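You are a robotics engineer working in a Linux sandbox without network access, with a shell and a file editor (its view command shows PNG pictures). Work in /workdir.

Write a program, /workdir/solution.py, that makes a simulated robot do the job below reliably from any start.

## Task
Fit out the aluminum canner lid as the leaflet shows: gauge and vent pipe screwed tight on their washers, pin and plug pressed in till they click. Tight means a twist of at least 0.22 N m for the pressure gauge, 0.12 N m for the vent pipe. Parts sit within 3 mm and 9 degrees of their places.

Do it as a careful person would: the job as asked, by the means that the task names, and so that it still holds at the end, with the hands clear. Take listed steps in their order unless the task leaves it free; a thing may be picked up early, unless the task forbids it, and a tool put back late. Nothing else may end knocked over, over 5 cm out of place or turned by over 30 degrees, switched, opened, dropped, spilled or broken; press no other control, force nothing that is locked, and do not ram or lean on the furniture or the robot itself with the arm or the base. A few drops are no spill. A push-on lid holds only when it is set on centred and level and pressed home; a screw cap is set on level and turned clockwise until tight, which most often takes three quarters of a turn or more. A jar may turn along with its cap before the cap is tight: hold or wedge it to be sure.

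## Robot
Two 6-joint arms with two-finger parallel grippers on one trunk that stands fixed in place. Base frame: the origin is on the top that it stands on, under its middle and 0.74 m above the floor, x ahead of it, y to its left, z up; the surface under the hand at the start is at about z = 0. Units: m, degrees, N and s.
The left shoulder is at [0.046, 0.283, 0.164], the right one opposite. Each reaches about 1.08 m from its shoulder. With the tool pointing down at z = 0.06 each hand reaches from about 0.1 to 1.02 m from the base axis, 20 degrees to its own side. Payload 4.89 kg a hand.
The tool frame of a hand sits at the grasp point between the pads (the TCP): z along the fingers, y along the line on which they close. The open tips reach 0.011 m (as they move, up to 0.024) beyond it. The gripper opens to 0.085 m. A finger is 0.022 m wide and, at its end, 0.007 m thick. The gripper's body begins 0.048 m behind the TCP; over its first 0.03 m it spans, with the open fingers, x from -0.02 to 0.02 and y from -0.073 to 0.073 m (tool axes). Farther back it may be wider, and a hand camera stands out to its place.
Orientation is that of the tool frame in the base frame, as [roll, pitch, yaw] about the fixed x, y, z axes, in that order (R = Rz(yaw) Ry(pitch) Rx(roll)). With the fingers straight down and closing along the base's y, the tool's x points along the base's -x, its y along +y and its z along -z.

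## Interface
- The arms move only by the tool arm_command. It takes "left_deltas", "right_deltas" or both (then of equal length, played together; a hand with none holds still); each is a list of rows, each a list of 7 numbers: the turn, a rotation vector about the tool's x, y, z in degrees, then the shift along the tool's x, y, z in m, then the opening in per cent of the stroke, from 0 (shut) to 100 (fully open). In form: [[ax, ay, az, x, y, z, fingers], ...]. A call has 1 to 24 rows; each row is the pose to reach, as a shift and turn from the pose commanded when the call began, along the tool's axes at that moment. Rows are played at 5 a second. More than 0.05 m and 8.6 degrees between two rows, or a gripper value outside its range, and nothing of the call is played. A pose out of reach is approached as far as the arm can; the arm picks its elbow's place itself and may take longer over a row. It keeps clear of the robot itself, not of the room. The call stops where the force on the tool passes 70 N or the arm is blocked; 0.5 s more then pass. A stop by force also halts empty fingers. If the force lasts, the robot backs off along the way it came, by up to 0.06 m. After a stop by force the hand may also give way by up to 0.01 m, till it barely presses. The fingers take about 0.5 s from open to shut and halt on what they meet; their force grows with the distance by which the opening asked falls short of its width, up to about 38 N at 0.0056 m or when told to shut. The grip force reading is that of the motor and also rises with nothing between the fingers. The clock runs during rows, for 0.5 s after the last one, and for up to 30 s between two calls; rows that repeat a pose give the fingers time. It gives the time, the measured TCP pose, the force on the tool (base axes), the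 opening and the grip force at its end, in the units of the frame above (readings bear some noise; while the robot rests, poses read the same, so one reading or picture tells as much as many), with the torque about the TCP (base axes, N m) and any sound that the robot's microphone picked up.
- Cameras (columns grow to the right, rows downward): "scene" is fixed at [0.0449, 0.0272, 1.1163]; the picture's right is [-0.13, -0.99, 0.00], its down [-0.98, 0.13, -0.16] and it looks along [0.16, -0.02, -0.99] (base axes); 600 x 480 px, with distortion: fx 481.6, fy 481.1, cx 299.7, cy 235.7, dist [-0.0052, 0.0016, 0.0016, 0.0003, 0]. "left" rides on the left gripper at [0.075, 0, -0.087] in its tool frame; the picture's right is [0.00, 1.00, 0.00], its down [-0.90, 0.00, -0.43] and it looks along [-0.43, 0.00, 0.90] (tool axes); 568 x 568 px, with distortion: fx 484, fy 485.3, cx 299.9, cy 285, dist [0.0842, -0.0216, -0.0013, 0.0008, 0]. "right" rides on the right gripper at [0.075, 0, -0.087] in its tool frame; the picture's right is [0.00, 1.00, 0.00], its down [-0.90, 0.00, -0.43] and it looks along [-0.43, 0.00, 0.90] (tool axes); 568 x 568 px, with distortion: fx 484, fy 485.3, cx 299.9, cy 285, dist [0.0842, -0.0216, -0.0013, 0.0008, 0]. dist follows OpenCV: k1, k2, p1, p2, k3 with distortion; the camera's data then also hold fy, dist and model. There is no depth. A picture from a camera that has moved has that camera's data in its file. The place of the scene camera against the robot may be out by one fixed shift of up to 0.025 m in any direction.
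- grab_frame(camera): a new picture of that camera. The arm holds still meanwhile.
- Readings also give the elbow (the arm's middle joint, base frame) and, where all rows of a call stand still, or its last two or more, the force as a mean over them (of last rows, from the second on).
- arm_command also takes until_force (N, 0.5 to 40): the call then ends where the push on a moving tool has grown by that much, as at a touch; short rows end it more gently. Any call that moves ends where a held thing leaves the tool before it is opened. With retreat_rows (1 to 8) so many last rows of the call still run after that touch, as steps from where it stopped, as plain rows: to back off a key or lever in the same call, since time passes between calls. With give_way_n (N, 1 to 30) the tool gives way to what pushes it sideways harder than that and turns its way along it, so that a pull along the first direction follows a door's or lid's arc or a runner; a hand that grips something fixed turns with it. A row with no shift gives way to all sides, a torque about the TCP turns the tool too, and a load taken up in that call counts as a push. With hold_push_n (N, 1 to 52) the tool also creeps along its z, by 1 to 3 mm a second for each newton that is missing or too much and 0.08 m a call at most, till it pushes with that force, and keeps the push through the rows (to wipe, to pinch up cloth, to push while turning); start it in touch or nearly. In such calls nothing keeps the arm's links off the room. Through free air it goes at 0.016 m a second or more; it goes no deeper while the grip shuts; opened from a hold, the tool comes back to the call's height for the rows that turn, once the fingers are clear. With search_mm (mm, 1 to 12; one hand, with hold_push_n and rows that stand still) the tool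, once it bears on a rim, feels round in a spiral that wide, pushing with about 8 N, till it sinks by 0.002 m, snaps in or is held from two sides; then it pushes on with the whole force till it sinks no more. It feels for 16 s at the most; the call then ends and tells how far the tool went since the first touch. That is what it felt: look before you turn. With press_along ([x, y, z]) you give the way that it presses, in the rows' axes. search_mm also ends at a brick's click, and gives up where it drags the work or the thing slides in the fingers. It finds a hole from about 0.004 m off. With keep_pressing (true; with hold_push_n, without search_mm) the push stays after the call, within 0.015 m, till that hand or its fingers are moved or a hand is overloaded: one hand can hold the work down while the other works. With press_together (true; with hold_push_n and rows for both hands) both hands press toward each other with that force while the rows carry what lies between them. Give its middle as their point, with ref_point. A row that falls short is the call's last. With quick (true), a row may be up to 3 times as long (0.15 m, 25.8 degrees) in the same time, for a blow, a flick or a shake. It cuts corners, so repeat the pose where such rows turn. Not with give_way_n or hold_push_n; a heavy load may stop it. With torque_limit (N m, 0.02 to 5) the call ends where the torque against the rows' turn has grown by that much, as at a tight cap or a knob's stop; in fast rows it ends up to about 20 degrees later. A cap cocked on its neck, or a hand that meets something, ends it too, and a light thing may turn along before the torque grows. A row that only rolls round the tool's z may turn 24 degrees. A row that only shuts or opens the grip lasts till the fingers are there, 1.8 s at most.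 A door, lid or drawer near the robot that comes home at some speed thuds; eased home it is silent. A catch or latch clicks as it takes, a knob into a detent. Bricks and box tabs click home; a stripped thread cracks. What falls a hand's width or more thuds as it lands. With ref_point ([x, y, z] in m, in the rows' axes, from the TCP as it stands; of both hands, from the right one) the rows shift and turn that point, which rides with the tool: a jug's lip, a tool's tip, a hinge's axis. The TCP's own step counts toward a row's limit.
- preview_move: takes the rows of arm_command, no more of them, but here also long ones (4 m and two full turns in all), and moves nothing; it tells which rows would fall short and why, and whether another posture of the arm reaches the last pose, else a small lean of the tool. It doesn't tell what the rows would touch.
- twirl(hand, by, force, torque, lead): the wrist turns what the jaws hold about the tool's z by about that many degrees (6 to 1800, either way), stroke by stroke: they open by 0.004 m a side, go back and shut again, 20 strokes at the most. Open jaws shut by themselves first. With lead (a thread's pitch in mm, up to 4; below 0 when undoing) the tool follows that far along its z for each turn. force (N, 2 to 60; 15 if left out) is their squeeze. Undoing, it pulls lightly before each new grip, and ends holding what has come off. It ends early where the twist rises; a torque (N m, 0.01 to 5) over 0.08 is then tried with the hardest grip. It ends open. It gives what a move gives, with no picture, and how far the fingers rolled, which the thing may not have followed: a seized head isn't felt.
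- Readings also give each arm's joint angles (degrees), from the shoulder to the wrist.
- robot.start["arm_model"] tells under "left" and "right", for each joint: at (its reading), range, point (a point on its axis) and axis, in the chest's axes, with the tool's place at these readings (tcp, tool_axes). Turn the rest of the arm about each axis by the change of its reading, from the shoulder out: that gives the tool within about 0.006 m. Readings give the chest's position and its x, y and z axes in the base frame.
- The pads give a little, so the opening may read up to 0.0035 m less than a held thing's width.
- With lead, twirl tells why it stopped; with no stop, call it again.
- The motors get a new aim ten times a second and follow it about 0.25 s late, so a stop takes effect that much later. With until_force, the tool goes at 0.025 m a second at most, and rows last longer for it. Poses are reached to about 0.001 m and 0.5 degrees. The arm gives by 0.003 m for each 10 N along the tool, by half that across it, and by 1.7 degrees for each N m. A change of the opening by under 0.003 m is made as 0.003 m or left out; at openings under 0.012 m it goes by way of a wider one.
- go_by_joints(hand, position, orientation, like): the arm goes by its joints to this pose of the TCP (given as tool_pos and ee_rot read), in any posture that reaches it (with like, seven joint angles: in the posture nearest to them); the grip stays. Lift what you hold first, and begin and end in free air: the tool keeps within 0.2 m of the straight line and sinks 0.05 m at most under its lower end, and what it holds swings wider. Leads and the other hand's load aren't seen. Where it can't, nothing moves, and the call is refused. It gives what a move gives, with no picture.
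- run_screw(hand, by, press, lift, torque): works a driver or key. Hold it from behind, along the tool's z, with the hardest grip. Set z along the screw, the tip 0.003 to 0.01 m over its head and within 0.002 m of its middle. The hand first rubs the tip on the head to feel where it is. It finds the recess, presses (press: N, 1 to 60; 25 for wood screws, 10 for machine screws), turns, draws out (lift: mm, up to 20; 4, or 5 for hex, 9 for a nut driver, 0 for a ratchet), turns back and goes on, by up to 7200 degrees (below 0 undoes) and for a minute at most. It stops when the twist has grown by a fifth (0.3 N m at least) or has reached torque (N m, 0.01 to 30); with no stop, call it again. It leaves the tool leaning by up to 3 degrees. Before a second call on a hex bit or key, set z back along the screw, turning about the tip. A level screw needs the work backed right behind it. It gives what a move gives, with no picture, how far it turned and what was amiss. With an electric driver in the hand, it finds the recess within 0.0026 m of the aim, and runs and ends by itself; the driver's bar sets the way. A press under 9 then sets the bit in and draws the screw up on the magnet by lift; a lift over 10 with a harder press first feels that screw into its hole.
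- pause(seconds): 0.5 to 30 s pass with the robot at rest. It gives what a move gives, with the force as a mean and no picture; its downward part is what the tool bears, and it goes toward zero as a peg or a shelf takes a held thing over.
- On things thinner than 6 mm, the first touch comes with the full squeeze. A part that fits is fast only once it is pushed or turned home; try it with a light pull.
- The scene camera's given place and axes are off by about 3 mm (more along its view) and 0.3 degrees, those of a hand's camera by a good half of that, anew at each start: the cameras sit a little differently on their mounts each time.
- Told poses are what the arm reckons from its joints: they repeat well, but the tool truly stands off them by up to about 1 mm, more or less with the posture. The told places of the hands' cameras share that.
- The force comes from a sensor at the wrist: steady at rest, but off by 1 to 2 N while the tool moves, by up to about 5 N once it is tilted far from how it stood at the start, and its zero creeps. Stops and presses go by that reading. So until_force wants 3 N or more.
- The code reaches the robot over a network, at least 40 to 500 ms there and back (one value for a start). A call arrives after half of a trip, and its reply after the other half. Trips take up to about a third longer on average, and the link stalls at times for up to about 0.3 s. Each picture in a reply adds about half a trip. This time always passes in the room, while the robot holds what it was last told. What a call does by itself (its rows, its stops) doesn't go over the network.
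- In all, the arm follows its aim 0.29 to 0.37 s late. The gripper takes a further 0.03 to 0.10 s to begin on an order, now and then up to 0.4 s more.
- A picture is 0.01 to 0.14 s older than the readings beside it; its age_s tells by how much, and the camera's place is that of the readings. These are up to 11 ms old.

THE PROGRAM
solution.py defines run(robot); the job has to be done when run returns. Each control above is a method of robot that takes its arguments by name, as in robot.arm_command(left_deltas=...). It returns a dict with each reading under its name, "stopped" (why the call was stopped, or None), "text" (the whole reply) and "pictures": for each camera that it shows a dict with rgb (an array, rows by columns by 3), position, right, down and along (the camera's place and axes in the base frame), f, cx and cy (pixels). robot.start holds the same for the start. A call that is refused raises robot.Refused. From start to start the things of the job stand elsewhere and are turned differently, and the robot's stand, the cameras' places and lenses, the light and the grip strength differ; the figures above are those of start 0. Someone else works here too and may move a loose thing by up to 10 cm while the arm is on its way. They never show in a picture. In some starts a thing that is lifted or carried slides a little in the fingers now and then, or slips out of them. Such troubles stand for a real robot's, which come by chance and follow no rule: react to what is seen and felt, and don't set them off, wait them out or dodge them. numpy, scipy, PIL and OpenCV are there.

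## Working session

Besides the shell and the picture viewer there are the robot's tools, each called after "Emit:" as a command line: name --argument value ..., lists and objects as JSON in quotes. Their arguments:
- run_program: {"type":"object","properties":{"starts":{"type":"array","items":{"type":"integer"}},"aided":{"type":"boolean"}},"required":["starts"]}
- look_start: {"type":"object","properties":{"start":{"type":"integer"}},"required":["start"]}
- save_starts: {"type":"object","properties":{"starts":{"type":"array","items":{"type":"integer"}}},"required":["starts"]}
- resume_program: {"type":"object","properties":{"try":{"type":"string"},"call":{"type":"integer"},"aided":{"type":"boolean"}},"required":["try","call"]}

Start 0 reads:
time: 0.0
left_tool_pos: [0.5068, 0.2396, 0.3228]
left_ee_rot: [180.0, 0.0, 179.9]
left_ft_force: [0.0, 0.0, 0.0]
left_ft_torque: [0.0, 0.0, 0.0]
left_grip_width: 0.0852
left_gripper_force: 0.1
left_joint angles: [5.8, -3.8, 0.0, 97.2, 93.4, 90.0, 5.8]
left_elbow: [0.031, 0.4159, 0.588]
right_tool_pos: [0.5344, -0.1695, 0.2701]
right_ee_rot: [-180.0, 0.0, -179.9]
right_ft_force: [0.0, 0.0, 0.0]
right_ft_torque: [0.0, 0.0, 0.0]
right_grip_width: 0.0852
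right_gripper_force: 0.0
right_joint angles: [13.3, 4.7, 0.0, 96.4, 101.1, 90.0, 13.3]
right_elbow: [0.092, -0.405, 0.5878]
chest position: [0.0001, -0.0002, 0.164]
chest axes: [[1.0, 0.0, 0.0], [0.0, 1.0, 0.0], [0.0, 0.0, 1.0]]
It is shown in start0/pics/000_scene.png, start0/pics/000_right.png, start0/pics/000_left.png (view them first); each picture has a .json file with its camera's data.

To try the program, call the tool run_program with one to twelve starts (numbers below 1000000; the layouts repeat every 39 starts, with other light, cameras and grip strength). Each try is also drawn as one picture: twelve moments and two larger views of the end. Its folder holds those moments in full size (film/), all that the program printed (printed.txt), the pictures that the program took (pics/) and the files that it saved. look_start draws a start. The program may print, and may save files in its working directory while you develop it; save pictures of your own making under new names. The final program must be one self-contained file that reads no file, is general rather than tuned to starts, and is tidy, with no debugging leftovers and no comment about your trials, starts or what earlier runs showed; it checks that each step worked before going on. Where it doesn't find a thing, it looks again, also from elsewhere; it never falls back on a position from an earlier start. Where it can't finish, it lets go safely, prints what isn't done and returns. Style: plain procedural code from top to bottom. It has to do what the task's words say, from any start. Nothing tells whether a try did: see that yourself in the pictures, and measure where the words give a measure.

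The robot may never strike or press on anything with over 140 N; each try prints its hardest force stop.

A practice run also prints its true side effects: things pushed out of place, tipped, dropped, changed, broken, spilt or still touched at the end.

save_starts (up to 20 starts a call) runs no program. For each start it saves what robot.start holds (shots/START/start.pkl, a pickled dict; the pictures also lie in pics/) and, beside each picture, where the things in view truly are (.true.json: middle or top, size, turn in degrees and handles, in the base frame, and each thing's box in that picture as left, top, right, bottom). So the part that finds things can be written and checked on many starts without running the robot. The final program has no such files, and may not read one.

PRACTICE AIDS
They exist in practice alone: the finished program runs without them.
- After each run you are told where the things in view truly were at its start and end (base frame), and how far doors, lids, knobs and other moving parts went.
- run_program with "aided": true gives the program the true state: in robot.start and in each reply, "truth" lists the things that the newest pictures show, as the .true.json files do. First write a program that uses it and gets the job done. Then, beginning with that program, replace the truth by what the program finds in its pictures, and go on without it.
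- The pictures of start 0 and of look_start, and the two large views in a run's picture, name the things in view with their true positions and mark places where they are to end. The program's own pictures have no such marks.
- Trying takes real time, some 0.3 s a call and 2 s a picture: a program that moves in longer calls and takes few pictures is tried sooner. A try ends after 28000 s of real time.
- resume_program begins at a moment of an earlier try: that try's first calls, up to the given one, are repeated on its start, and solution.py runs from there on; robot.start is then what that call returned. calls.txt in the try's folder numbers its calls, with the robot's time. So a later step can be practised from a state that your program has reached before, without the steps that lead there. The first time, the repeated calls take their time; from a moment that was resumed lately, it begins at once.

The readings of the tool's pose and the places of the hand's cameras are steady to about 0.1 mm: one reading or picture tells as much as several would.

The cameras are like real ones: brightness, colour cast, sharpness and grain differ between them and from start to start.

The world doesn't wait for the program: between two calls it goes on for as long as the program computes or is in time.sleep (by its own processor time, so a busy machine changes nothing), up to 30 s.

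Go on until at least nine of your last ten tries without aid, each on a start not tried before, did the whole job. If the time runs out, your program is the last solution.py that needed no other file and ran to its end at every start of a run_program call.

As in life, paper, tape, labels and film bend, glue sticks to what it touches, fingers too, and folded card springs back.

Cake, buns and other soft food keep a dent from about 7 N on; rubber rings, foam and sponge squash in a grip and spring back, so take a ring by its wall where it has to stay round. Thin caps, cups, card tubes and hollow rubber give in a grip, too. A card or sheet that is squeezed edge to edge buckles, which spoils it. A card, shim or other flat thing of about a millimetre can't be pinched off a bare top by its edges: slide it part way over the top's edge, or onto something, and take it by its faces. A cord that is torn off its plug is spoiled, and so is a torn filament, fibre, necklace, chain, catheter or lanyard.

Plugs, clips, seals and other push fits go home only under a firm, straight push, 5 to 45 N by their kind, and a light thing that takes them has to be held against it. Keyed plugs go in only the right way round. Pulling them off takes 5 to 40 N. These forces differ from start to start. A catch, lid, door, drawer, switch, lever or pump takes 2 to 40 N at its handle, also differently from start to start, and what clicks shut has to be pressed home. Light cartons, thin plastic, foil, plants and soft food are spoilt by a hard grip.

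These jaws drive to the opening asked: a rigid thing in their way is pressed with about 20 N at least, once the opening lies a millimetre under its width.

```bash
cd /workdir; ls -laR . | head -50; cat start0/pics/*.json; nproc; python3 -V
```

```text
.:
total 16
drwxr-xr-x  4 agent agent 4096 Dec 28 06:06 .
drwxr-xr-x 22 root  root  4096 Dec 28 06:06 ..
drwxr-xr-x  2 agent agent 4096 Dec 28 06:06 pics
drwxr-xr-x  3 agent agent 4096 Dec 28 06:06 start0

./pics:
total 8
drwxr-xr-x 2 agent agent 4096 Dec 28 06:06 .
drwxr-xr-x 4 agent agent 4096 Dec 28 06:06 ..

./start0:
total 12
drwxr-xr-x 3 agent agent 4096 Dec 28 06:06 .
drwxr-xr-x 4 agent agent 4096 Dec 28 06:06 ..
drwxr-xr-x 2 agent agent 4096 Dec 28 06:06 pics

./start0/pics:
total 1240
drwxr-xr-x 2 agent agent   4096 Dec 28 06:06 .
drwxr-xr-x 3 agent agent   4096 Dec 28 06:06 ..
-rw-r--r-- 1 agent agent    271 Jan  1  1970 000_left.json
-rw-r--r-- 1 agent agent 388291 Jan  1  1970 000_left.png
-rw-r--r-- 1 agent agent    275 Jan  1  1970 000_right.json
-rw-r--r-- 1 agent agent 447781 Jan  1  1970 000_right.png
-rw-r--r-- 1 agent agent    277 Jan  1  1970 000_scene.json
-rw-r--r-- 1 agent agent 409335 Jan  1  1970 000_scene.png
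{"position": [0.4307, 0.24, 0.4102], "right": [0.001, 1.0, 0.0024], "down": [0.9027, -0.0019, 0.4302], "along": [0.4302, 0.0018, -0.9027], "f": 484.0, "cx": 299.9, "cy": 285.0, "fy": 485.3, "dist": [0.0842, -0.0216, -0.0013, 0.0008, 0], "model": "radial", "age_s": 0.039}{"position": [0.4592, -0.1703, 0.3579], "right": [-0.0021, 1.0, 0.0026], "down": [0.9028, 0.0008, 0.4303], "along": [0.4303, 0.0033, -0.9028], "f": 484.0, "cx": 299.9, "cy": 285.0, "fy": 485.3, "dist": [0.0842, -0.0216, -0.0013, 0.0008, 0], "model": "radial", "age_s": 0.026}{"position": [0.0449, 0.0272, 1.1163], "right": [-0.1319, -0.9913, 0.0], "down": [-0.9782, 0.1301, -0.1619], "along": [0.1605, -0.0214, -0.9868], "f": 481.6, "cx": 299.7, "cy": 235.7, "fy": 481.1, "dist": [-0.0052, 0.0016, 0.0016, 0.0003, 0], "model": "radial", "age_s": 0.035}2
Python 3.13.15
```

View /workdir/start0/pics/000_scene.png

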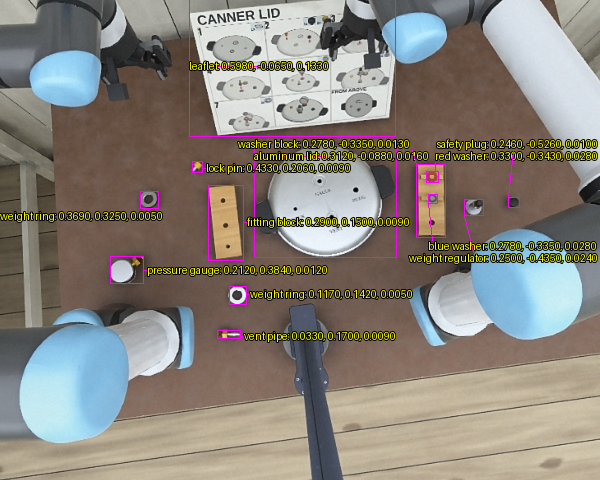

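View /workdir/start0/pics/000_right.png

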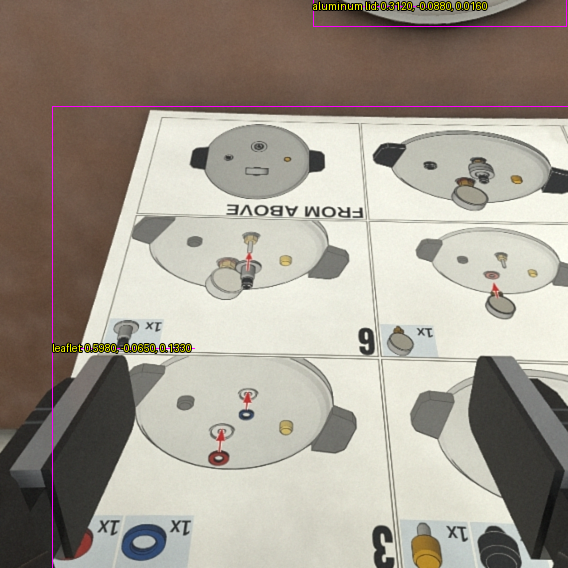

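View /workdir/start0/pics/000_left.png

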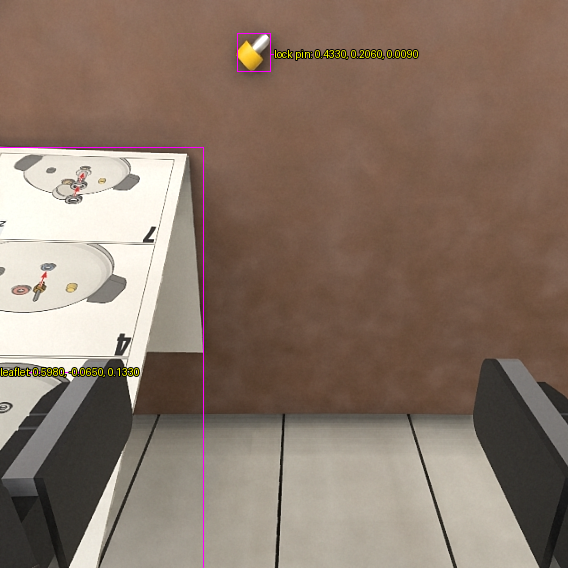

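Emit:
save_starts --starts '[0,1,2,3,4,5,6,7,8,9,10,11,12,13,14,15,16,17,18,19]'

```text
shots/0: start.pkl, pics/000_scene.true.json, pics/000_right.true.json, pics/000_left.true.json
shots/1: start.pkl, pics/000_scene.true.json, pics/000_right.true.json, pics/000_left.true.json
shots/2: start.pkl, pics/000_scene.true.json, pics/000_right.true.json, pics/000_left.true.json
shots/3: start.pkl, pics/000_scene.true.json, pics/000_right.true.json, pics/000_left.true.json
shots/4: start.pkl, pics/000_scene.true.json, pics/000_right.true.json, pics/000_left.true.json
shots/5: start.pkl, pics/000_scene.true.json, pics/000_right.true.json, pics/000_left.true.json
shots/6: start.pkl, pics/000_scene.true.json, pics/000_right.true.json, pics/000_left.true.json
shots/7: start.pkl, pics/000_scene.true.json, pics/000_right.true.json, pics/000_left.true.json
shots/8: start.pkl, pics/000_scene.true.json, pics/000_right.true.json, pics/000_left.true.json
shots/9: start.pkl, pics/000_scene.true.json, pics/000_right.true.json, pics/000_left.true.json
shots/10: start.pkl, pics/000_scene.true.json, pics/000_right.true.json, pics/000_left.true.json
shots/11: start.pkl, pics/000_scene.true.json, pics/000_right.true.json, pics/000_left.true.json
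shots/12: start.pkl, pics/000_scene.true.json, pics/000_right.true.json, pics/000_left.true.json
shots/13: start.pkl, pics/000_scene.true.json, pics/000_right.true.json, pics/000_left.true.json
shots/14: start.pkl, pics/000_scene.true.json, pics/000_right.true.json, pics/000_left.true.json
shots/15: start.pkl, pics/000_scene.true.json, pics/000_right.true.json, pics/000_left.true.json
shots/16: start.pkl, pics/000_scene.true.json, pics/000_right.true.json, pics/000_left.true.json
shots/17: start.pkl, pics/000_scene.true.json, pics/000_right.true.json, pics/000_left.true.json
shots/18: start.pkl, pics/000_scene.true.json, pics/000_right.true.json, pics/000_left.true.json
shots/19: start.pkl, pics/000_scene.true.json, pics/000_right.true.json, pics/000_left.true.json
```

Emit:
look_start --start 1

```text
time: 0.0
left_tool_pos: [0.5918, 0.3788, 0.3255]
left_ee_rot: [180.0, -0.1, 179.9]
left_ft_force: [0.0, 0.0, 0.0]
left_ft_torque: [0.0, 0.0, 0.0]
left_grip_width: 0.0852
left_gripper_force: 0.0
left_joint angles: [-10.1, 3.4, 0.0, 89.6, 93.0, 90.0, -10.2]
left_elbow: [0.0859, 0.4178, 0.588]
right_tool_pos: [0.5363, -0.1641, 0.357]
right_ee_rot: [180.0, 0.0, -180.0]
right_ft_force: [0.0, 0.0, 0.0]
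right_ft_torque: [0.0, 0.0, 0.0]
right_grip_width: 0.0852
right_gripper_force: 0.1
right_joint angles: [13.9, 4.3, 0.0, 84.0, 88.3, 90.0, 13.9]
right_elbow: [0.089, -0.406, 0.5879]
chest position: [-0.0, -0.0001, 0.1639]
chest axes: [[1.0, 0.0, 0.0], [0.0, 1.0, 0.0], [0.0, 0.0, 1.0]]
pictures: runs/002_start1/pics/000_scene.png, runs/002_start1/pics/000_right.png, runs/002_start1/pics/000_left.png
```

Emit:
save_starts --starts '[20,21,22,23,24,25,26,27,28,29,30,31,32,33,34,35,36,37,38,39]'

```text
shots/20: start.pkl, pics/000_scene.true.json, pics/000_right.true.json, pics/000_left.true.json
shots/21: start.pkl, pics/000_scene.true.json, pics/000_right.true.json, pics/000_left.true.json
shots/22: start.pkl, pics/000_scene.true.json, pics/000_right.true.json, pics/000_left.true.json
shots/23: start.pkl, pics/000_scene.true.json, pics/000_right.true.json, pics/000_left.true.json
shots/24: start.pkl, pics/000_scene.true.json, pics/000_right.true.json, pics/000_left.true.json
shots/25: start.pkl, pics/000_scene.true.json, pics/000_right.true.json, pics/000_left.true.json
shots/26: start.pkl, pics/000_scene.true.json, pics/000_right.true.json, pics/000_left.true.json
shots/27: start.pkl, pics/000_scene.true.json, pics/000_right.true.json, pics/000_left.true.json
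shots/28: start.pkl, pics/000_scene.true.json, pics/000_right.true.json, pics/000_left.true.json
shots/29: start.pkl, pics/000_scene.true.json, pics/000_right.true.json, pics/000_left.true.json
shots/30: start.pkl, pics/000_scene.true.json, pics/000_right.true.json, pics/000_left.true.json
shots/31: start.pkl, pics/000_scene.true.json, pics/000_right.true.json, pics/000_left.true.json
shots/32: start.pkl, pics/000_scene.true.json, pics/000_right.true.json, pics/000_left.true.json
shots/33: start.pkl, pics/000_scene.true.json, pics/000_right.true.json, pics/000_left.true.json
shots/34: start.pkl, pics/000_scene.true.json, pics/000_right.true.json, pics/000_left.true.json
shots/35: start.pkl, pics/000_scene.true.json, pics/000_right.true.json, pics/000_left.true.json
shots/36: start.pkl, pics/000_scene.true.json, pics/000_right.true.json, pics/000_left.true.json
shots/37: start.pkl, pics/000_scene.true.json, pics/000_right.true.json, pics/000_left.true.json
shots/38: start.pkl, pics/000_scene.true.json, pics/000_right.true.json, pics/000_left.true.json
shots/39: start.pkl, pics/000_scene.true.json, pics/000_right.true.json, pics/000_left.true.json
```

```bash
cd /workdir; cat shots/0/pics/000_scene.true.json; echo; cat shots/1/pics/000_scene.true.json; python3 -c "
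import pickle
d=pickle.load(open('shots/0/start.pkl','rb'))
for k,v in d.items():
    if k=='pictures':
        for c in v: print(c,{a:(b if a!='rgb' else b.shape) for a,b in v[c].items()})
    else: print(k,v)
"
```

```text
{"time_s": 0.0, "things": [{"name": "aluminum lid", "centre": [0.312, -0.088, 0.016], "size": [0.334, 0.27, 0.032], "yaw": -80.0, "tilt": 0, "foot_top_z": [0.0, 0.032], "box": [254, 145, 396, 257]}, {"name": "red washer", "centre": [0.33, -0.343, 0.028], "size": [0.026, 0.025, 0.003], "yaw": -99.0, "tilt": 0, "foot_top_z": [0.026, 0.029], "box": [426, 171, 438, 182]}, {"name": "blue washer", "centre": [0.278, -0.335, 0.028], "size": [0.02, 0.019, 0.003], "yaw": -99.0, "tilt": 0, "foot_top_z": [0.026, 0.029], "box": [428, 194, 437, 203]}, {"name": "weight regulator", "centre": [0.25, -0.435, 0.024], "size": [0.038, 0.038, 0.047], "yaw": -168.0, "tilt": 0, "foot_top_z": [0.0, 0.047], "box": [464, 199, 483, 215]}, {"name": "weight ring", "centre": [0.117, 0.142, 0.005], "size": [0.04, 0.04, 0.01], "yaw": -11.0, "tilt": 0, "foot_top_z": [0.0, 0.01], "box": [229, 286, 246, 304]}, {"name": "weight ring", "centre": [0.369, 0.325, 0.005], "size": [0.04, 0.04, 0.01], "yaw": -53.0, "tilt": 0, "foot_top_z": [0.0, 0.01], "box": [140, 191, 158, 208]}, {"name": "pressure gauge", "centre": [0.212, 0.384, 0.012], "size": [0.055, 0.023, 0.081], "yaw": -151.0, "tilt": 90, "foot_top_z": [0.0, 0.023], "box": [110, 256, 143, 283]}, {"name": "vent pipe", "centre": [0.033, 0.17, 0.009], "size": [0.02, 0.017, 0.049], "yaw": -10.0, "tilt": 90, "foot_top_z": [0.0, 0.017], "box": [217, 330, 240, 338]}, {"name": "lock pin", "centre": [0.433, 0.206, 0.009], "size": [0.017, 0.017, 0.025], "yaw": 133.0, "tilt": 90, "foot_top_z": [0.0, 0.017], "box": [192, 161, 202, 172]}, {"name":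 "safety plug", "centre": [0.246, -0.526, 0.01], "size": [0.022, 0.022, 0.02], "yaw": 140.0, "tilt": 0, "foot_top_z": [0.0, 0.02], "box": [508, 197, 519, 207]}, {"name": "leaflet", "centre": [0.598, -0.065, 0.133], "size": [0.42, 0.193, 0.265], "yaw": -91.0, "tilt": 0, "foot_top_z": [0.0, 0.265], "box": [189, -3, 395, 136]}, {"name": "fitting block", "centre": [0.29, 0.15, 0.009], "size": [0.06, 0.17, 0.018], "yaw": -90.0, "tilt": 0, "foot_top_z": [0.0, 0.018], "box": [208, 185, 243, 260]}, {"name": "washer block", "centre": [0.278, -0.335, 0.013], "size": [0.06, 0.17, 0.026], "yaw": -99.0, "tilt": 0, "foot_top_z": [0.0, 0.026], "box": [416, 164, 445, 237]}]}
{"time_s": 0.0, "things": [{"name": "aluminum lid", "centre": [0.347, -0.029, 0.016], "size": [0.334, 0.27, 0.032], "yaw": 171.0, "tilt": 0, "foot_top_z": [0.0, 0.032], "box": [212, 180, 360, 260]}, {"name": "red washer", "centre": [0.347, -0.312, 0.028], "size": [0.026, 0.025, 0.003], "yaw": -61.0, "tilt": 0, "foot_top_z": [0.026, 0.029], "box": [318, 292, 331, 303]}, {"name": "blue washer", "centre": [0.301, -0.337, 0.028], "size": [0.02, 0.019, 0.003], "yaw": -61.0, "tilt": 0, "foot_top_z": [0.026, 0.029], "box": [301, 307, 311, 316]}, {"name": "weight regulator", "centre": [0.212, -0.232, 0.024], "size": [0.038, 0.038, 0.047], "yaw": 7.0, "tilt": 0, "foot_top_z": [0.0, 0.047], "box": [240, 274, 259, 300]}, {"name": "weight ring", "centre": [0.176, 0.26, 0.005], "size": [0.04, 0.04, 0.01], "yaw": -41.0, "tilt": 0, "foot_top_z": [0.0, 0.01], "box": [185, 155, 201, 168]}, {"name": "weight ring", "centre": [0.538, 0.336, 0.005], "size": [0.04, 0.04, 0.01], "yaw": -38.0, "tilt": 0, "foot_top_z": [0.0, 0.01], "box": [310, 120, 325, 131]}, {"name": "pressure gauge", "centre": [0.284, 0.3, 0.012], "size": [0.055, 0.023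, 0.081], "yaw": -19.0, "tilt": 90, "foot_top_z": [0.0, 0.023], "box": [219, 135, 240, 157]}, {"name": "vent pipe", "centre": [0.51, 0.206, 0.009], "size": [0.02, 0.017, 0.049], "yaw": -30.0, "tilt": 90, "foot_top_z": [0.0, 0.017], "box": [319, 144, 327, 157]}, {"name": "lock pin", "centre": [0.463, 0.196, 0.009], "size": [0.017, 0.017, 0.025], "yaw": -65.0, "tilt": 90, "foot_top_z": [0.0, 0.017], "box": [301, 151, 310, 158]}, {"name": "safety plug", "centre": [0.328, -0.471, 0.01], "size": [0.022, 0.022, 0.02], "yaw": -159.0, "tilt": 0, "foot_top_z": [0.0, 0.02], "box": [335, 361, 347, 374]}, {"name": "leaflet", "centre": [0.68, -0.051, 0.133], "size": [0.42, 0.193, 0.265], "yaw": -85.0, "tilt": 0, "foot_top_z": [0.0, 0.265], "box": [350, 62, 519, 267]}, {"name": "fitting block", "centre": [0.34, 0.2, 0.009], "size": [0.06, 0.17, 0.018], "yaw": -90.0, "tilt": 0, "foot_top_z": [0.0, 0.018], "box": [225, 148, 295, 177]}]}stopped None
text time: 0.0
left_tool_pos: [0.5068, 0.2396, 0.3228]
left_ee_rot: [180.0, 0.0, 179.9]
left_ft_force: [0.0, 0.0, 0.0]
left_ft_torque: [0.0, 0.0, 0.0]
left_grip_width: 0.0852
left_gripper_force: 0.1
left_joint angles: [5.8, -3.8, 0.0, 97.2, 93.4, 90.0, 5.8]
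left_elbow: [0.031, 0.4159, 0.588]
right_tool_pos: [0.5344, -0.1695, 0.2701]
right_ee_rot: [-180.0, 0.0, -179.9]
right_ft_force: [0.0, 0.0, 0.0]
right_ft_torque: [0.0, 0.0, 0.0]
right_grip_width: 0.0852
right_gripper_force: 0.0
right_joint angles: [13.3, 4.7, 0.0, 96.4, 101.1, 90.0, 13.3]
right_elbow: [0.092, -0.405, 0.5878]
chest position: [0.0001, -0.0002, 0.164]
chest axes: [[1.0, 0.0, 0.0], [0.0, 1.0, 0.0], [0.0, 0.0, 1.0]]
time 0.0
left_tool_pos [0.5068, 0.2396, 0.3228]
left_ee_rot [180.0, 0.0, 179.9]
left_ft_force [0.0, 0.0, 0.0]
left_ft_torque [0.0, 0.0, 0.0]
left_grip_width 0.0852
left_gripper_force 0.1
left_joint angles [5.8, -3.8, 0.0, 97.2, 93.4, 90.0, 5.8]
left_elbow [0.031, 0.4159, 0.588]
right_tool_pos [0.5344, -0.1695, 0.2701]
right_ee_rot [-180.0, 0.0, -179.9]
right_ft_force [0.0, 0.0, 0.0]
right_ft_torque [0.0, 0.0, 0.0]
right_grip_width 0.0852
right_gripper_force 0.0
right_joint angles [13.3, 4.7, 0.0, 96.4, 101.1, 90.0, 13.3]
right_elbow [0.092, -0.405, 0.5878]
chest position [0.0001, -0.0002, 0.164]
chest axes [[1.0, 0.0, 0.0], [0.0, 1.0, 0.0], [0.0, 0.0, 1.0]]
scene {'position': array([0.0449, 0.0272, 1.1163]), 'right': array([-0.1319, -0.9913,  0.    ]), 'down': array([-0.9782,  0.1301, -0.1619]), 'along': array([ 0.1605, -0.0214, -0.9868]), 'f': 481.6, 'cx': 299.7, 'cy': 235.7, 'fy': 481.1, 'dist': array([-0.0052,  0.0016,  0.0016,  0.0003,  0.    ]), 'model': 'radial', 'age_s': 0.035, 'rgb': (480, 600, 3)}
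right {'position': array([ 0.4592, -0.1703,  0.3579]), 'right': array([-0.0021,  1.    ,  0.0026]), 'down': array([9.028e-01, 8.000e-04, 4.303e-01]), 'along': array([ 0.4303,  0.0033, -0.9028]), 'f': 484.0, 'cx': 299.9, 'cy': 285.0, 'fy': 485.3, 'dist': array([ 0.0842, -0.0216, -0.0013,  0.0008,  0.    ]), 'model': 'radial', 'age_s': 0.026, 'rgb': (568, 568, 3)}
left {'position': array([0.4307, 0.24  , 0.4102]), 'right': array([0.001 , 1.    , 0.0024]), 'down': array([ 0.9027, -0.0019,  0.4302]), 'along': array([ 0.4302,  0.0018, -0.9027]), 'f': 484.0, 'cx': 299.9, 'cy': 285.0, 'fy': 485.3, 'dist': array([ 0.0842, -0.0216, -0.0013,  0.0008,  0.    ]), 'model': 'radial', 'age_s': 0.039, 'rgb': (568, 568, 3)}
arm_model {'left': {'at': [5.85, -3.83, 0.0, 97.22, 93.37, 90.01, 5.76], 'range': [[-170.0, 170.0], [-95.0, 112.0], [0.0, 0.0], [2.0, 164.0], [-66.0, 273.0], [-170.0, 170.0], [-175.0, 175.0]], 'point': [[0.06, 0.42, 0.0], [0.0459, 0.2827, 0.0], [0.0459, 0.2827, 0.0], [0.031, 0.4159, 0.4241], [0.4203, 0.3761, 0.4009], [0.4074, 0.2497, 0.4009], [0.5068, 0.2396, 0.3009]], 'axis': [[0.0, 0.0, -1.0], [0.1019, 0.9948, 0.0], [0.0, 0.0, 0.0], [0.1019, 0.9948, 0.0], [-0.1019, -0.9948, 0.0], [0.9948, -0.1019, -0.0003], [0.0003, -0.0002, 1.0]], 'slides': [False, False, False, False, False, False, False], 'tcp': [0.5068, 0.2396, 0.1588], 'tool_axes': [[-1.0, 0.0016, 0.0003], [0.0016, 1.0, 0.0002], [-0.0003, 0.0002, -1.0]]}, 'right': {'at': [13.34, 4.68, 0.0, 96.4, 101.07, 89.96, 13.25], 'range': [[-170.0, 170.0], [-95.0, 112.0], [0.0, 0.0], [2.0, 164.0], [-66.0, 273.0], [-170.0, 170.0], [-175.0, 175.0]], 'point': [[0.06, -0.42, 0.0], [0.0282, -0.2857, 0.0], [0.0282, -0.2857, 0.0], [0.0921, -0.4052, 0.4236], [0.4664, -0.3164, 0.3483], [0.4371, -0.1929, 0.3483], [0.5344, -0.1697, 0.2483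]], 'axis': [[0.0, 0.0, 1.0], [-0.2307, 0.973, 0.0], [0.0, 0.0, 0.0], [-0.2307, 0.973, 0.0], [0.2307, -0.973, 0.0], [-0.973, -0.2307, 0.0], [-0.0001, 0.0006, -1.0]], 'slides': [False, False, False, False, False, False, False], 'tcp': [0.5344, -0.1696, 0.1063], 'tool_axes': [[-1.0, -0.0015, 0.0001], [-0.0015, 1.0, 0.0006], [-0.0001, 0.0006, -1.0]]}}
```

View /workdir/runs/002_start1/pics/000_scene.png

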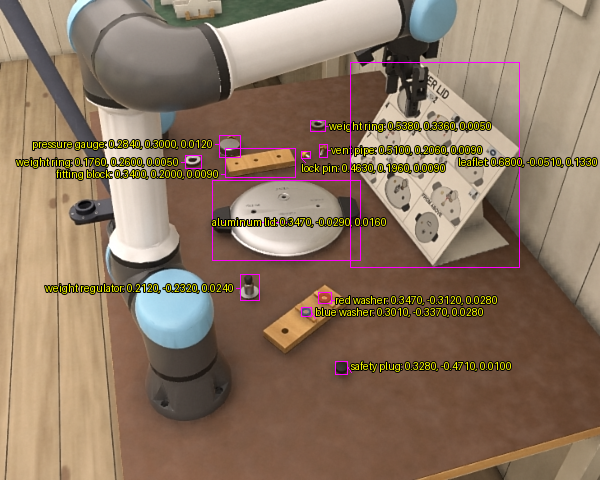

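```bash
cd /workdir; cat > tab.py <<'E'
import json,pickle,glob,numpy as np
from PIL import Image
for s in range(40):
    d=pickle.load(open(f'shots/{s}/start.pkl','rb'))
    T={}
    for c in ['scene','left','right']:
        for t in json.load(open(f'shots/{s}/pics/000_{c}.true.json'))['things']:
            T[(t['name'],tuple(t['centre']))]=t
    p=d['pictures']['scene']
    print('==',s,'cam',p['position'],p['f'],p['rgb'].shape,'L',d['left_tool_pos'],'R',d['right_tool_pos'],'chest',d['chest position'], d['pictures']['left']['f'],d['pictures']['left']['rgb'].shape)
    for k,t in sorted(T.items()):
        print('   ',t['name'],t['centre'],t['size'],t['yaw'],t['tilt'])
E
python3 tab.py > tab.txt; grep == tab.txt; for n in "aluminum" "leaflet" "fitting block" "washer block"; do grep "$n" tab.txt; done
```

```text
== 0 cam [0.0449 0.0272 1.1163] 481.6 (480, 600, 3) L [0.5068, 0.2396, 0.3228] R [0.5344, -0.1695, 0.2701] chest [0.0001, -0.0002, 0.164] 484.0 (568, 568, 3)
== 1 cam [ 0.0464 -1.1244  0.9592] 646.3 (480, 600, 3) L [0.5918, 0.3788, 0.3255] R [0.5363, -0.1641, 0.357] chest [-0.0, -0.0001, 0.1639] 484.0 (568, 568, 3)
== 2 cam [0.0469 0.6712 0.9088] 523.4 (480, 600, 3) L [0.4296, 0.5238, 0.2732] R [0.474, 0.023, 0.2604] chest [-0.0001, -0.0001, 0.164] 484.0 (568, 568, 3)
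== 3 cam [ 0.0595 -0.7525  0.4651] 632.0 (480, 600, 3) L [0.5417, 0.5596, 0.3359] R [0.4733, 0.032, 0.2553] chest [-0.0001, 0.0, 0.1639] 484.0 (568, 568, 3)
== 4 cam [ 0.1535 -0.6623  0.6984] 646.3 (480, 600, 3) L [0.4432, 0.5774, 0.2619] R [0.5608, -0.0238, 0.338] chest [-0.0001, -0.0001, 0.1641] 484.0 (568, 568, 3)
== 5 cam [0.139  0.1328 1.062 ] 504.5 (480, 600, 3) L [0.6119, 0.3433, 0.3284] R [0.5499, -0.1104, 0.2993] chest [0.0001, 0.0001, 0.1642] 484.0 (568, 568, 3)
== 6 cam [0.0389 0.0196 1.1648] 456.0 (480, 600, 3) L [0.6416, 0.3872, 0.278] R [0.5525, -0.0979, 0.3209] chest [0.0, -0.0001, 0.1639] 484.0 (568, 568, 3)
== 7 cam [ 0.0202 -0.7087  0.7   ] 646.3 (480, 600, 3) L [0.4872, 0.2784, 0.3243] R [0.5251, -0.1968, 0.3347] chest [-0.0001, -0.0001, 0.164] 484.0 (568, 568, 3)
== 8 cam [-0.0059 -0.6665  0.6842] 547.9 (480, 600, 3) L [0.5254, 0.3342, 0.2883] R [0.5348, -0.1693, 0.2658] chest [0.0, -0.0001, 0.1641] 484.0 (568, 568, 3)
== 9 cam [0.2137 1.1477 0.8639] 646.3 (480, 600, 3) L [0.6036, 0.4176, 0.3515] R [0.5374, -0.1619, 0.3013] chest [-0.0, 0.0, 0.164] 484.0 (568, 568, 3)
== 10 cam [ 0.1189 -0.0923  1.0974] 547.1 (480, 600, 3) L [0.6393, 0.2866, 0.2808] R [0.5644, -0.3022, 0.2568] chest [0.0001, 0.0001, 0.164] 484.0 (568, 568, 3)
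== 11 cam [ 0.0968 -0.0837  1.069 ] 486.7 (480, 600, 3) L [0.5415, 0.3028, 0.3323] R [0.5531, -0.0941, 0.2848] chest [-0.0001, 0.0, 0.164] 484.0 (568, 568, 3)
== 12 cam [ 0.151  -0.0093  1.0473] 483.0 (480, 600, 3) L [0.5773, 0.4304, 0.2632] R [0.6131, -0.1412, 0.2684] chest [0.0001, 0.0, 0.1641] 484.0 (568, 568, 3)
== 13 cam [-0.3182 -0.9156  1.0049] 646.3 (480, 600, 3) L [0.5013, 0.3486, 0.3079] R [0.5562, -0.0735, 0.281] chest [0.0, 0.0, 0.1638] 484.0 (568, 568, 3)
== 14 cam [ 0.055 -0.73   0.515] 520.3 (480, 600, 3) L [0.6226, 0.4103, 0.2927] R [0.5546, -0.0868, 0.307] chest [-0.0, -0.0001, 0.1637] 484.0 (568, 568, 3)
== 15 cam [-0.087   0.0219  0.8234] 271.7 (480, 600, 3) L [0.3141, 0.7724, 0.3176] R [0.474, 0.0222, 0.268] chest [0.0001, 0.0002, 0.1641] 484.0 (568, 568, 3)
== 16 cam [-0.1788  0.7716  0.7273] 446.4 (480, 600, 3) L [0.4927, 0.5235, 0.3438] R [0.4747, -0.0016, 0.2662] chest [-0.0001, -0.0, 0.164] 484.0 (568, 568, 3)
== 17 cam [-0.0178 -0.3158  1.1008] 517.4 (480, 600, 3) L [0.503, 0.2483, 0.3479] R [0.4741, -0.5755, 0.262] chest [0.0, 0.0001, 0.164] 484.0 (568, 568, 3)
== 18 cam [ 0.1103 -0.0848  1.0738] 532.4 (480, 600, 3) L [0.5095, 0.427, 0.2805] R [0.5396, -0.1531, 0.3376] chest [-0.0001, -0.0001, 0.164] 484.0 (568, 568, 3)
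== 19 cam [ 0.1469 -0.7299  0.6133] 539.4 (480, 600, 3) L [0.5109, 0.2325, 0.352] R [0.5327, -0.1752, 0.2905] chest [0.0001, -0.0001, 0.1639] 484.0 (568, 568, 3)
== 20 cam [-0.2625 -1.0636  0.8957] 646.3 (480, 600, 3) L [0.5524, 0.3982, 0.3371] R [0.5499, -0.1108, 0.2781] chest [0.0, -0.0001, 0.1639] 484.0 (568, 568, 3)
== 21 cam [ 0.1273 -0.234   1.1195] 501.6 (480, 600, 3) L [0.5512, 0.102, 0.2601] R [0.6181, -0.4507, 0.2528] chest [0.0001, -0.0001, 0.164] 484.0 (568, 568, 3)
== 22 cam [-0.3563 -0.9857  0.8557] 646.3 (480, 600, 3) L [0.5694, 0.4704, 0.3043] R [0.4742, -0.0269, 0.2852] chest [0.0001, 0.0001, 0.164] 484.0 (568, 568, 3)
== 23 cam [-0.0958  0.0071  0.8146] 256.0 (480, 600, 3) L [0.558, 0.5517, 0.3207] R [0.5603, -0.0193, 0.3214] chest [0.0, -0.0001, 0.164] 484.0 (568, 568, 3)
== 24 cam [-0.48   -1.2233  1.2233] 646.3 (480, 600, 3) L [0.5562, 0.4459, 0.2671] R [0.473, -0.0328, 0.357] chest [-0.0001, -0.0, 0.164] 484.0 (568, 568, 3)
== 25 cam [-0.1093 -0.0536  1.0933] 600.3 (480, 600, 3) L [0.5829, 0.2507, 0.3563] R [0.5325, -0.1763, 0.3297] chest [0.0, -0.0001, 0.1641] 484.0 (568, 568, 3)
== 26 cam [ 0.1152 -0.8538  0.7092] 565.9 (480, 600, 3) L [0.551, 0.4402, 0.3016] R [0.5458, -0.1295, 0.3479] chest [0.0001, 0.0, 0.1641] 484.0 (568, 568, 3)
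== 27 cam [ 2.000e-04 -7.916e-01  6.148e-01] 522.9 (480, 600, 3) L [0.4993, 0.326, 0.3284] R [0.5326, -0.1766, 0.3403] chest [-0.0001, -0.0001, 0.1639] 484.0 (568, 568, 3)
== 28 cam [0.0398 0.7178 0.6754] 606.7 (480, 600, 3) L [0.554, 0.2439, 0.3352] R [0.5237, -0.201, 0.2948] chest [0.0001, 0.0002, 0.164] 484.0 (568, 568, 3)
== 29 cam [0.0933 0.0532 1.0572] 574.0 (480, 600, 3) L [0.4689, 0.3866, 0.2953] R [0.5545, -0.0864, 0.2723] chest [-0.0001, -0.0, 0.1641] 484.0 (568, 568, 3)
== 30 cam [ 0.1131 -0.7846  0.6142] 555.4 (480, 600, 3) L [0.5182, 0.2138, 0.2822] R [0.5386, -0.1567, 0.2701] chest [-0.0, 0.0001, 0.1639] 484.0 (568, 568, 3)
== 31 cam [-0.1435  0.0995  1.4256] 646.3 (480, 600, 3) L [0.555, 0.424, 0.3583] R [0.5478, -0.1218, 0.341] chest [-0.0001, -0.0, 0.164] 484.0 (568, 568, 3)
== 32 cam [ 0.1702 -0.8513  0.6674] 547.2 (480, 600, 3) L [0.5753, 0.1923, 0.2814] R [0.615, -0.3394, 0.3303] chest [0.0, -0.0001, 0.1641] 484.0 (568, 568, 3)
== 33 cam [-0.0169 -0.8391  0.7885] 531.0 (480, 600, 3) L [0.635, 0.2553, 0.3184] R [0.4959, -0.2621, 0.3461] chest [-0.0002, 0.0, 0.1639] 484.0 (568, 568, 3)
== 34 cam [-0.1237 -0.6771  1.2052] 646.3 (480, 600, 3) L [0.515, 0.3261, 0.2666] R [0.5477, -0.1255, 0.3527] chest [0.0002, -0.0, 0.164] 484.0 (568, 568, 3)
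== 35 cam [ 0.0682 -0.1482  1.1022] 477.6 (480, 600, 3) L [0.6359, 0.3904, 0.2868] R [0.5329, -0.173, 0.3159] chest [0.0, 0.0001, 0.1639] 484.0 (568, 568, 3)
== 36 cam [ 0.0344 -0.0181  1.0253] 591.6 (480, 600, 3) L [0.4953, 0.3741, 0.3355] R [0.5483, -0.1192, 0.2852] chest [-0.0, -0.0, 0.1639] 484.0 (568, 568, 3)
== 37 cam [-0.1321 -0.7161  0.7183] 572.7 (480, 600, 3) L [0.6627, 0.45, 0.2961] R [0.5487, -0.1148, 0.3353] chest [0.0, -0.0001, 0.164] 484.0 (568, 568, 3)
== 38 cam [ 0.2479 -0.8423  0.5412] 563.6 (480, 600, 3) L [0.595, 0.5317, 0.3097] R [0.5598, -0.0397, 0.31] chest [-0.0002, 0.0002, 0.1639] 484.0 (568, 568, 3)
== 39 cam [-0.5918 -1.2344  1.1648] 646.3 (480, 600, 3) L [0.6034, 0.3423, 0.3542] R [0.5328, -0.1753, 0.2676] chest [0.0001, 0.0, 0.1641] 484.0 (568, 568, 3)
    aluminum lid [0.312, -0.088, 0.016] [0.334, 0.27, 0.032] -80.0 0
    aluminum lid [0.347, -0.029, 0.016] [0.334, 0.27, 0.032] 171.0 0
    aluminum lid [0.284, 0.02, 0.016] [0.334, 0.27, 0.032] -91.0 0
    aluminum lid [0.246, 0.035, 0.016] [0.334, 0.27, 0.032] 173.0 0
    aluminum lid [0.324, 0.029, 0.016] [0.334, 0.27, 0.032] 83.0 0
    aluminum lid [0.257, -0.032, 0.016] [0.334, 0.27, 0.032] 180.0 0
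    aluminum lid [0.287, -0.066, 0.016] [0.334, 0.27, 0.032] -1.0 0
    aluminum lid [0.325, -0.105, 0.016] [0.334, 0.27, 0.032] 174.0 0
    aluminum lid [0.249, -0.059, 0.016] [0.334, 0.27, 0.032] -87.0 0
    aluminum lid [0.233, -0.094, 0.016] [0.334, 0.27, 0.032] 0.0 0
    aluminum lid [0.292, -0.146, 0.016] [0.334, 0.27, 0.032] 10.0 0
    aluminum lid [0.402, -0.04, 0.016] [0.334, 0.27, 0.032] -79.0 0
    aluminum lid [0.278, 0.006, 0.016] [0.334, 0.27, 0.032] -2.0 0
    aluminum lid [0.324, -0.086, 0.016] [0.334, 0.27, 0.032] -84.0 0
    aluminum lid [0.356, -0.046, 0.016] [0.334, 0.27, 0.032] -81.0 0
    aluminum lid [0.387, 0.082, 0.016] [0.334, 0.27, 0.032] -92.0 0
    aluminum lid [0.302, 0.049, 0.016] [0.334, 0.27, 0.032] -81.0 0
    aluminum lid [0.278, -0.11, 0.016] [0.334, 0.27, 0.032] -178.0 0
    aluminum lid [0.38, -0.046, 0.016] [0.334, 0.27, 0.032] -93.0 0
    aluminum lid [0.36, -0.072, 0.016] [0.334, 0.27, 0.032] -93.0 0
    aluminum lid [0.291, -0.119, 0.016] [0.334, 0.27, 0.032] -176.0 0
    aluminum lid [0.376, -0.154, 0.016] [0.334, 0.27, 0.032] -94.0 0
    aluminum lid [0.23, -0.045, 0.016] [0.334, 0.27, 0.032] 1.0 0
    aluminum lid [0.289, -0.041, 0.016] [0.334, 0.27, 0.032] 2.0 0
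    aluminum lid [0.304, -0.041, 0.016] [0.334, 0.27, 0.032] -168.0 0
    aluminum lid [0.439, -0.156, 0.016] [0.334, 0.27, 0.032] 91.0 0
    aluminum lid [0.306, -0.061, 0.016] [0.334, 0.27, 0.032] 163.0 0
    aluminum lid [0.355, -0.095, 0.016] [0.334, 0.27, 0.032] 77.0 0
    aluminum lid [0.359, -0.061, 0.016] [0.334, 0.27, 0.032] -9.0 0
    aluminum lid [0.357, -0.004, 0.016] [0.334, 0.27, 0.032] -91.0 0
    aluminum lid [0.375, -0.054, 0.016] [0.334, 0.27, 0.032] -91.0 0
    aluminum lid [0.367, -0.042, 0.016] [0.334, 0.27, 0.032] -88.0 0
    aluminum lid [0.329, -0.167, 0.016] [0.334, 0.27, 0.032] -171.0 0
    aluminum lid [0.349, -0.151, 0.016] [0.334, 0.27, 0.032] 100.0 0
    aluminum lid [0.271, -0.047, 0.016] [0.334, 0.27, 0.032] -155.0 0
    aluminum lid [0.387, -0.063, 0.016] [0.334, 0.27, 0.032] 88.0 0
    aluminum lid [0.295, -0.042, 0.016] [0.334, 0.27, 0.032] -172.0 0
    aluminum lid [0.288, -0.079, 0.016] [0.334, 0.27, 0.032] 87.0 0
    aluminum lid [0.315, 0.023, 0.016] [0.334, 0.27, 0.032] 17.0 0
    aluminum lid [0.312, -0.088, 0.016] [0.334, 0.27, 0.032] -80.0 0
    leaflet [0.598, -0.065, 0.133] [0.42, 0.193, 0.265] -91.0 0
    leaflet [0.68, -0.051, 0.133] [0.42, 0.193, 0.265] -85.0 0
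    leaflet [0.583, -0.021, 0.133] [0.42, 0.193, 0.265] -93.0 0
    leaflet [0.611, 0.078, 0.133] [0.42, 0.193, 0.265] -84.0 0
    leaflet [0.685, 0.102, 0.133] [0.42, 0.193, 0.265] -86.0 0
    leaflet [0.678, 0.079, 0.133] [0.42, 0.193, 0.265] -81.0 0
    leaflet [0.65, 0.034, 0.133] [0.42, 0.193, 0.265] -101.0 0
    leaflet [0.652, -0.143, 0.133] [0.42, 0.193, 0.265] -93.0 0
    leaflet [0.633, -0.184, 0.133] [0.42, 0.193, 0.265] -90.0 0
    leaflet [0.593, 0.039, 0.133] [0.42, 0.193, 0.265] -108.0 0
    leaflet [0.676, -0.198, 0.133] [0.42, 0.193, 0.265] -94.0 0
    leaflet [0.697, -0.099, 0.133] [0.42, 0.193, 0.265] -90.0 0
    leaflet [0.669, -0.025, 0.133] [0.42, 0.193, 0.265] -93.0 0
    leaflet [0.627, -0.002, 0.133] [0.42, 0.193, 0.265] -90.0 0
    leaflet [0.64, -0.136, 0.133] [0.42, 0.193, 0.265] -89.0 0
    leaflet [0.678, -0.08, 0.133] [0.42, 0.193, 0.265] -97.0 0
    leaflet [0.595, 0.081, 0.133] [0.42, 0.193, 0.265] -85.0 0
    leaflet [0.591, -0.18, 0.133] [0.42, 0.193, 0.265] -86.0 0
    leaflet [0.686, -0.047, 0.133] [0.42, 0.193, 0.265] -95.0 0
    leaflet [0.701, 0.022, 0.133] [0.42, 0.193, 0.265] -86.0 0
    leaflet [0.598, -0.196, 0.133] [0.42, 0.193, 0.265] -89.0 0
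    leaflet [0.676, -0.203, 0.133] [0.42, 0.193, 0.265] -86.0 0
    leaflet [0.61, -0.157, 0.133] [0.42, 0.193, 0.265] -95.0 0
    leaflet [0.663, -0.123, 0.133] [0.42, 0.193, 0.265] -90.0 0
    leaflet [0.648, -0.163, 0.133] [0.42, 0.193, 0.265] -102.0 0
    leaflet [0.706, -0.14, 0.133] [0.42, 0.193, 0.265] -89.0 0
    leaflet [0.661, -0.157, 0.133] [0.42, 0.193, 0.265] -86.0 0
    leaflet [0.647, -0.136, 0.133] [0.42, 0.193, 0.265] -93.0 0
    leaflet [0.663, -0.079, 0.133] [0.42, 0.193, 0.265] -90.0 0
    leaflet [0.654, 0.064, 0.133] [0.42, 0.193, 0.265] -89.0 0
    leaflet [0.702, 0.011, 0.133] [0.42, 0.193, 0.265] -86.0 0
    leaflet [0.63, 0.057, 0.133] [0.42, 0.193, 0.265] -90.0 0
    leaflet [0.663, -0.194, 0.133] [0.42, 0.193, 0.265] -85.0 0
    leaflet [0.713, -0.081, 0.133] [0.42, 0.193, 0.265] -91.0 0
    leaflet [0.659, -0.11, 0.133] [0.42, 0.193, 0.265] -99.0 0
    leaflet [0.685, -0.086, 0.133] [0.42, 0.193, 0.265] -96.0 0
    leaflet [0.637, -0.109, 0.133] [0.42, 0.193, 0.265] -88.0 0
    leaflet [0.59, -0.054, 0.133] [0.42, 0.193, 0.265] -102.0 0
    leaflet [0.692, 0.008, 0.133] [0.42, 0.193, 0.265] -84.0 0
    leaflet [0.598, -0.065, 0.133] [0.42, 0.193, 0.265] -91.0 0
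    fitting block [0.29, 0.15, 0.009] [0.06, 0.17, 0.018] -90.0 0
    fitting block [0.34, 0.2, 0.009] [0.06, 0.17, 0.018] -90.0 0
    fitting block [0.29, 0.25, 0.009] [0.06, 0.17, 0.018] -90.0 0
    fitting block [0.34, 0.3, 0.009] [0.06, 0.17, 0.018] -90.0 0
    fitting block [0.34, 0.25, 0.009] [0.06, 0.17, 0.018] -90.0 0
    fitting block [0.34, 0.2, 0.009] [0.06, 0.17, 0.018] -90.0 0
    fitting block [0.34, 0.1, 0.009] [0.06, 0.17, 0.018] -90.0 0
    fitting block [0.34, 0.2, 0.009] [0.06, 0.17, 0.018] -90.0 0
    fitting block [0.34, 0.1, 0.009] [0.06, 0.17, 0.018] -90.0 0
    fitting block [0.34, 0.2, 0.009] [0.06, 0.17, 0.018] -90.0 0
    fitting block [0.34, 0.3, 0.009] [0.06, 0.17, 0.018] -90.0 0
    fitting block [0.29, 0.15, 0.009] [0.06, 0.17, 0.018] -90.0 0
    fitting block [0.34, 0.3, 0.009] [0.06, 0.17, 0.018] -90.0 0
    fitting block [0.29, 0.15, 0.009] [0.06, 0.17, 0.018] -90.0 0
    fitting block [0.34, 0.2, 0.009] [0.06, 0.17, 0.018] -90.0 0
    fitting block [0.34, 0.2, 0.009] [0.06, 0.17, 0.018] -90.0 0
    fitting block [0.34, 0.1, 0.009] [0.06, 0.17, 0.018] -90.0 0
    fitting block [0.277, 0.213, 0.009] [0.06, 0.17, 0.018] -92.0 0
    fitting block [0.34, 0.2, 0.009] [0.06, 0.17, 0.018] -90.0 0
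    fitting block [0.34, 0.1, 0.009] [0.06, 0.17, 0.018] -90.0 0
    fitting block [0.34, 0.2, 0.009] [0.06, 0.17, 0.018] -90.0 0
    fitting block [0.331, 0.153, 0.009] [0.06, 0.17, 0.018] -89.0 0
    fitting block [0.34, 0.2, 0.009] [0.06, 0.17, 0.018] -90.0 0
    fitting block [0.29, 0.25, 0.009] [0.06, 0.17, 0.018] -90.0 0
    fitting block [0.34, 0.2, 0.009] [0.06, 0.17, 0.018] -90.0 0
    fitting block [0.34, 0.1, 0.009] [0.06, 0.17, 0.018] -90.0 0
    fitting block [0.34, 0.2, 0.009] [0.06, 0.17, 0.018] -90.0 0
    fitting block [0.34, 0.2, 0.009] [0.06, 0.17, 0.018] -90.0 0
    fitting block [0.34, 0.2, 0.009] [0.06, 0.17, 0.018] -90.0 0
    washer block [0.278, -0.335, 0.013] [0.06, 0.17, 0.026] -99.0 0
    washer block [0.312, -0.294, 0.013] [0.06, 0.17, 0.026] -86.0 0
    washer block [0.21, -0.233, 0.013] [0.06, 0.17, 0.026] -80.0 0
    washer block [0.363, -0.23, 0.013] [0.06, 0.17, 0.026] -94.0 0
    washer block [0.479, -0.265, 0.013] [0.06, 0.17, 0.026] -64.0 0
    washer block [0.359, -0.44, 0.013] [0.06, 0.17, 0.026] -102.0 0
    washer block [0.237, -0.311, 0.013] [0.06, 0.17, 0.026] -90.0 0
    washer block [0.284, -0.345, 0.013] [0.06, 0.17, 0.026] -96.0 0
    washer block [0.352, -0.39, 0.013] [0.06, 0.17, 0.026] -93.0 0
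    washer block [0.35, -0.287, 0.013] [0.06, 0.17, 0.026] -82.0 0
    washer block [0.39, -0.21, 0.013] [0.06, 0.17, 0.026] -80.0 0
    washer block [0.319, -0.313, 0.013] [0.06, 0.17, 0.026] -90.0 0
    washer block [0.353, -0.326, 0.013] [0.06, 0.17, 0.026] -105.0 0
    washer block [0.291, -0.186, 0.013] [0.06, 0.17, 0.026] -59.0 0
    washer block [0.188, -0.22, 0.013] [0.06, 0.17, 0.026] -91.0 0
    washer block [0.319, -0.363, 0.013] [0.06, 0.17, 0.026] -90.0 0
    washer block [0.42, -0.315, 0.013] [0.06, 0.17, 0.026] -93.0 0
    washer block [0.411, -0.322, 0.013] [0.06, 0.17, 0.026] -73.0 0
    washer block [0.419, -0.392, 0.013] [0.06, 0.17, 0.026] -96.0 0
    washer block [0.283, -0.293, 0.013] [0.06, 0.17, 0.026] -56.0 0
    washer block [0.383, -0.301, 0.013] [0.06, 0.17, 0.026] -101.0 0
    washer block [0.389, -0.429, 0.013] [0.06, 0.17, 0.026] -97.0 0
    washer block [0.332, -0.304, 0.013] [0.06, 0.17, 0.026] -90.0 0
    washer block [0.34, -0.355, 0.013] [0.06, 0.17, 0.026] -93.0 0
    washer block [0.245, -0.29, 0.013] [0.06, 0.17, 0.026] -74.0 0
    washer block [0.283, -0.271, 0.013] [0.06, 0.17, 0.026] -94.0 0
    washer block [0.467, -0.315, 0.013] [0.06, 0.17, 0.026] -117.0 0
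    washer block [0.42, -0.4, 0.013] [0.06, 0.17, 0.026] -96.0 0
    washer block [0.297, -0.425, 0.013] [0.06, 0.17, 0.026] -110.0 0
    washer block [0.42, -0.337, 0.013] [0.06, 0.17, 0.026] -113.0 0
    washer block [0.295, -0.335, 0.013] [0.06, 0.17, 0.026] -96.0 0
    washer block [0.336, -0.283, 0.013] [0.06, 0.17, 0.026] -94.0 0
    washer block [0.418, -0.215, 0.013] [0.06, 0.17, 0.026] -85.0 0
    washer block [0.278, -0.335, 0.013] [0.06, 0.17, 0.026] -99.0 0
```

```bash
cd /workdir; mkdir -p v; python3 -c "
from PIL import Image,ImageDraw
for g in range(4):
    im=Image.new('RGB',(2000,1200))
    for i in range(10):
        s=g*10+i
        a=Image.open(f'shots/{s}/pics/000_scene.png').convert('RGB').resize((500,400))
        ImageDraw.Draw(a).text((5,5),str(s),fill=(255,255,0))
        im.paste(a,((i%4)*500,(i//4)*400))
    im.save(f'v/sc{g}.png')
"
```

```text
(no output)
```

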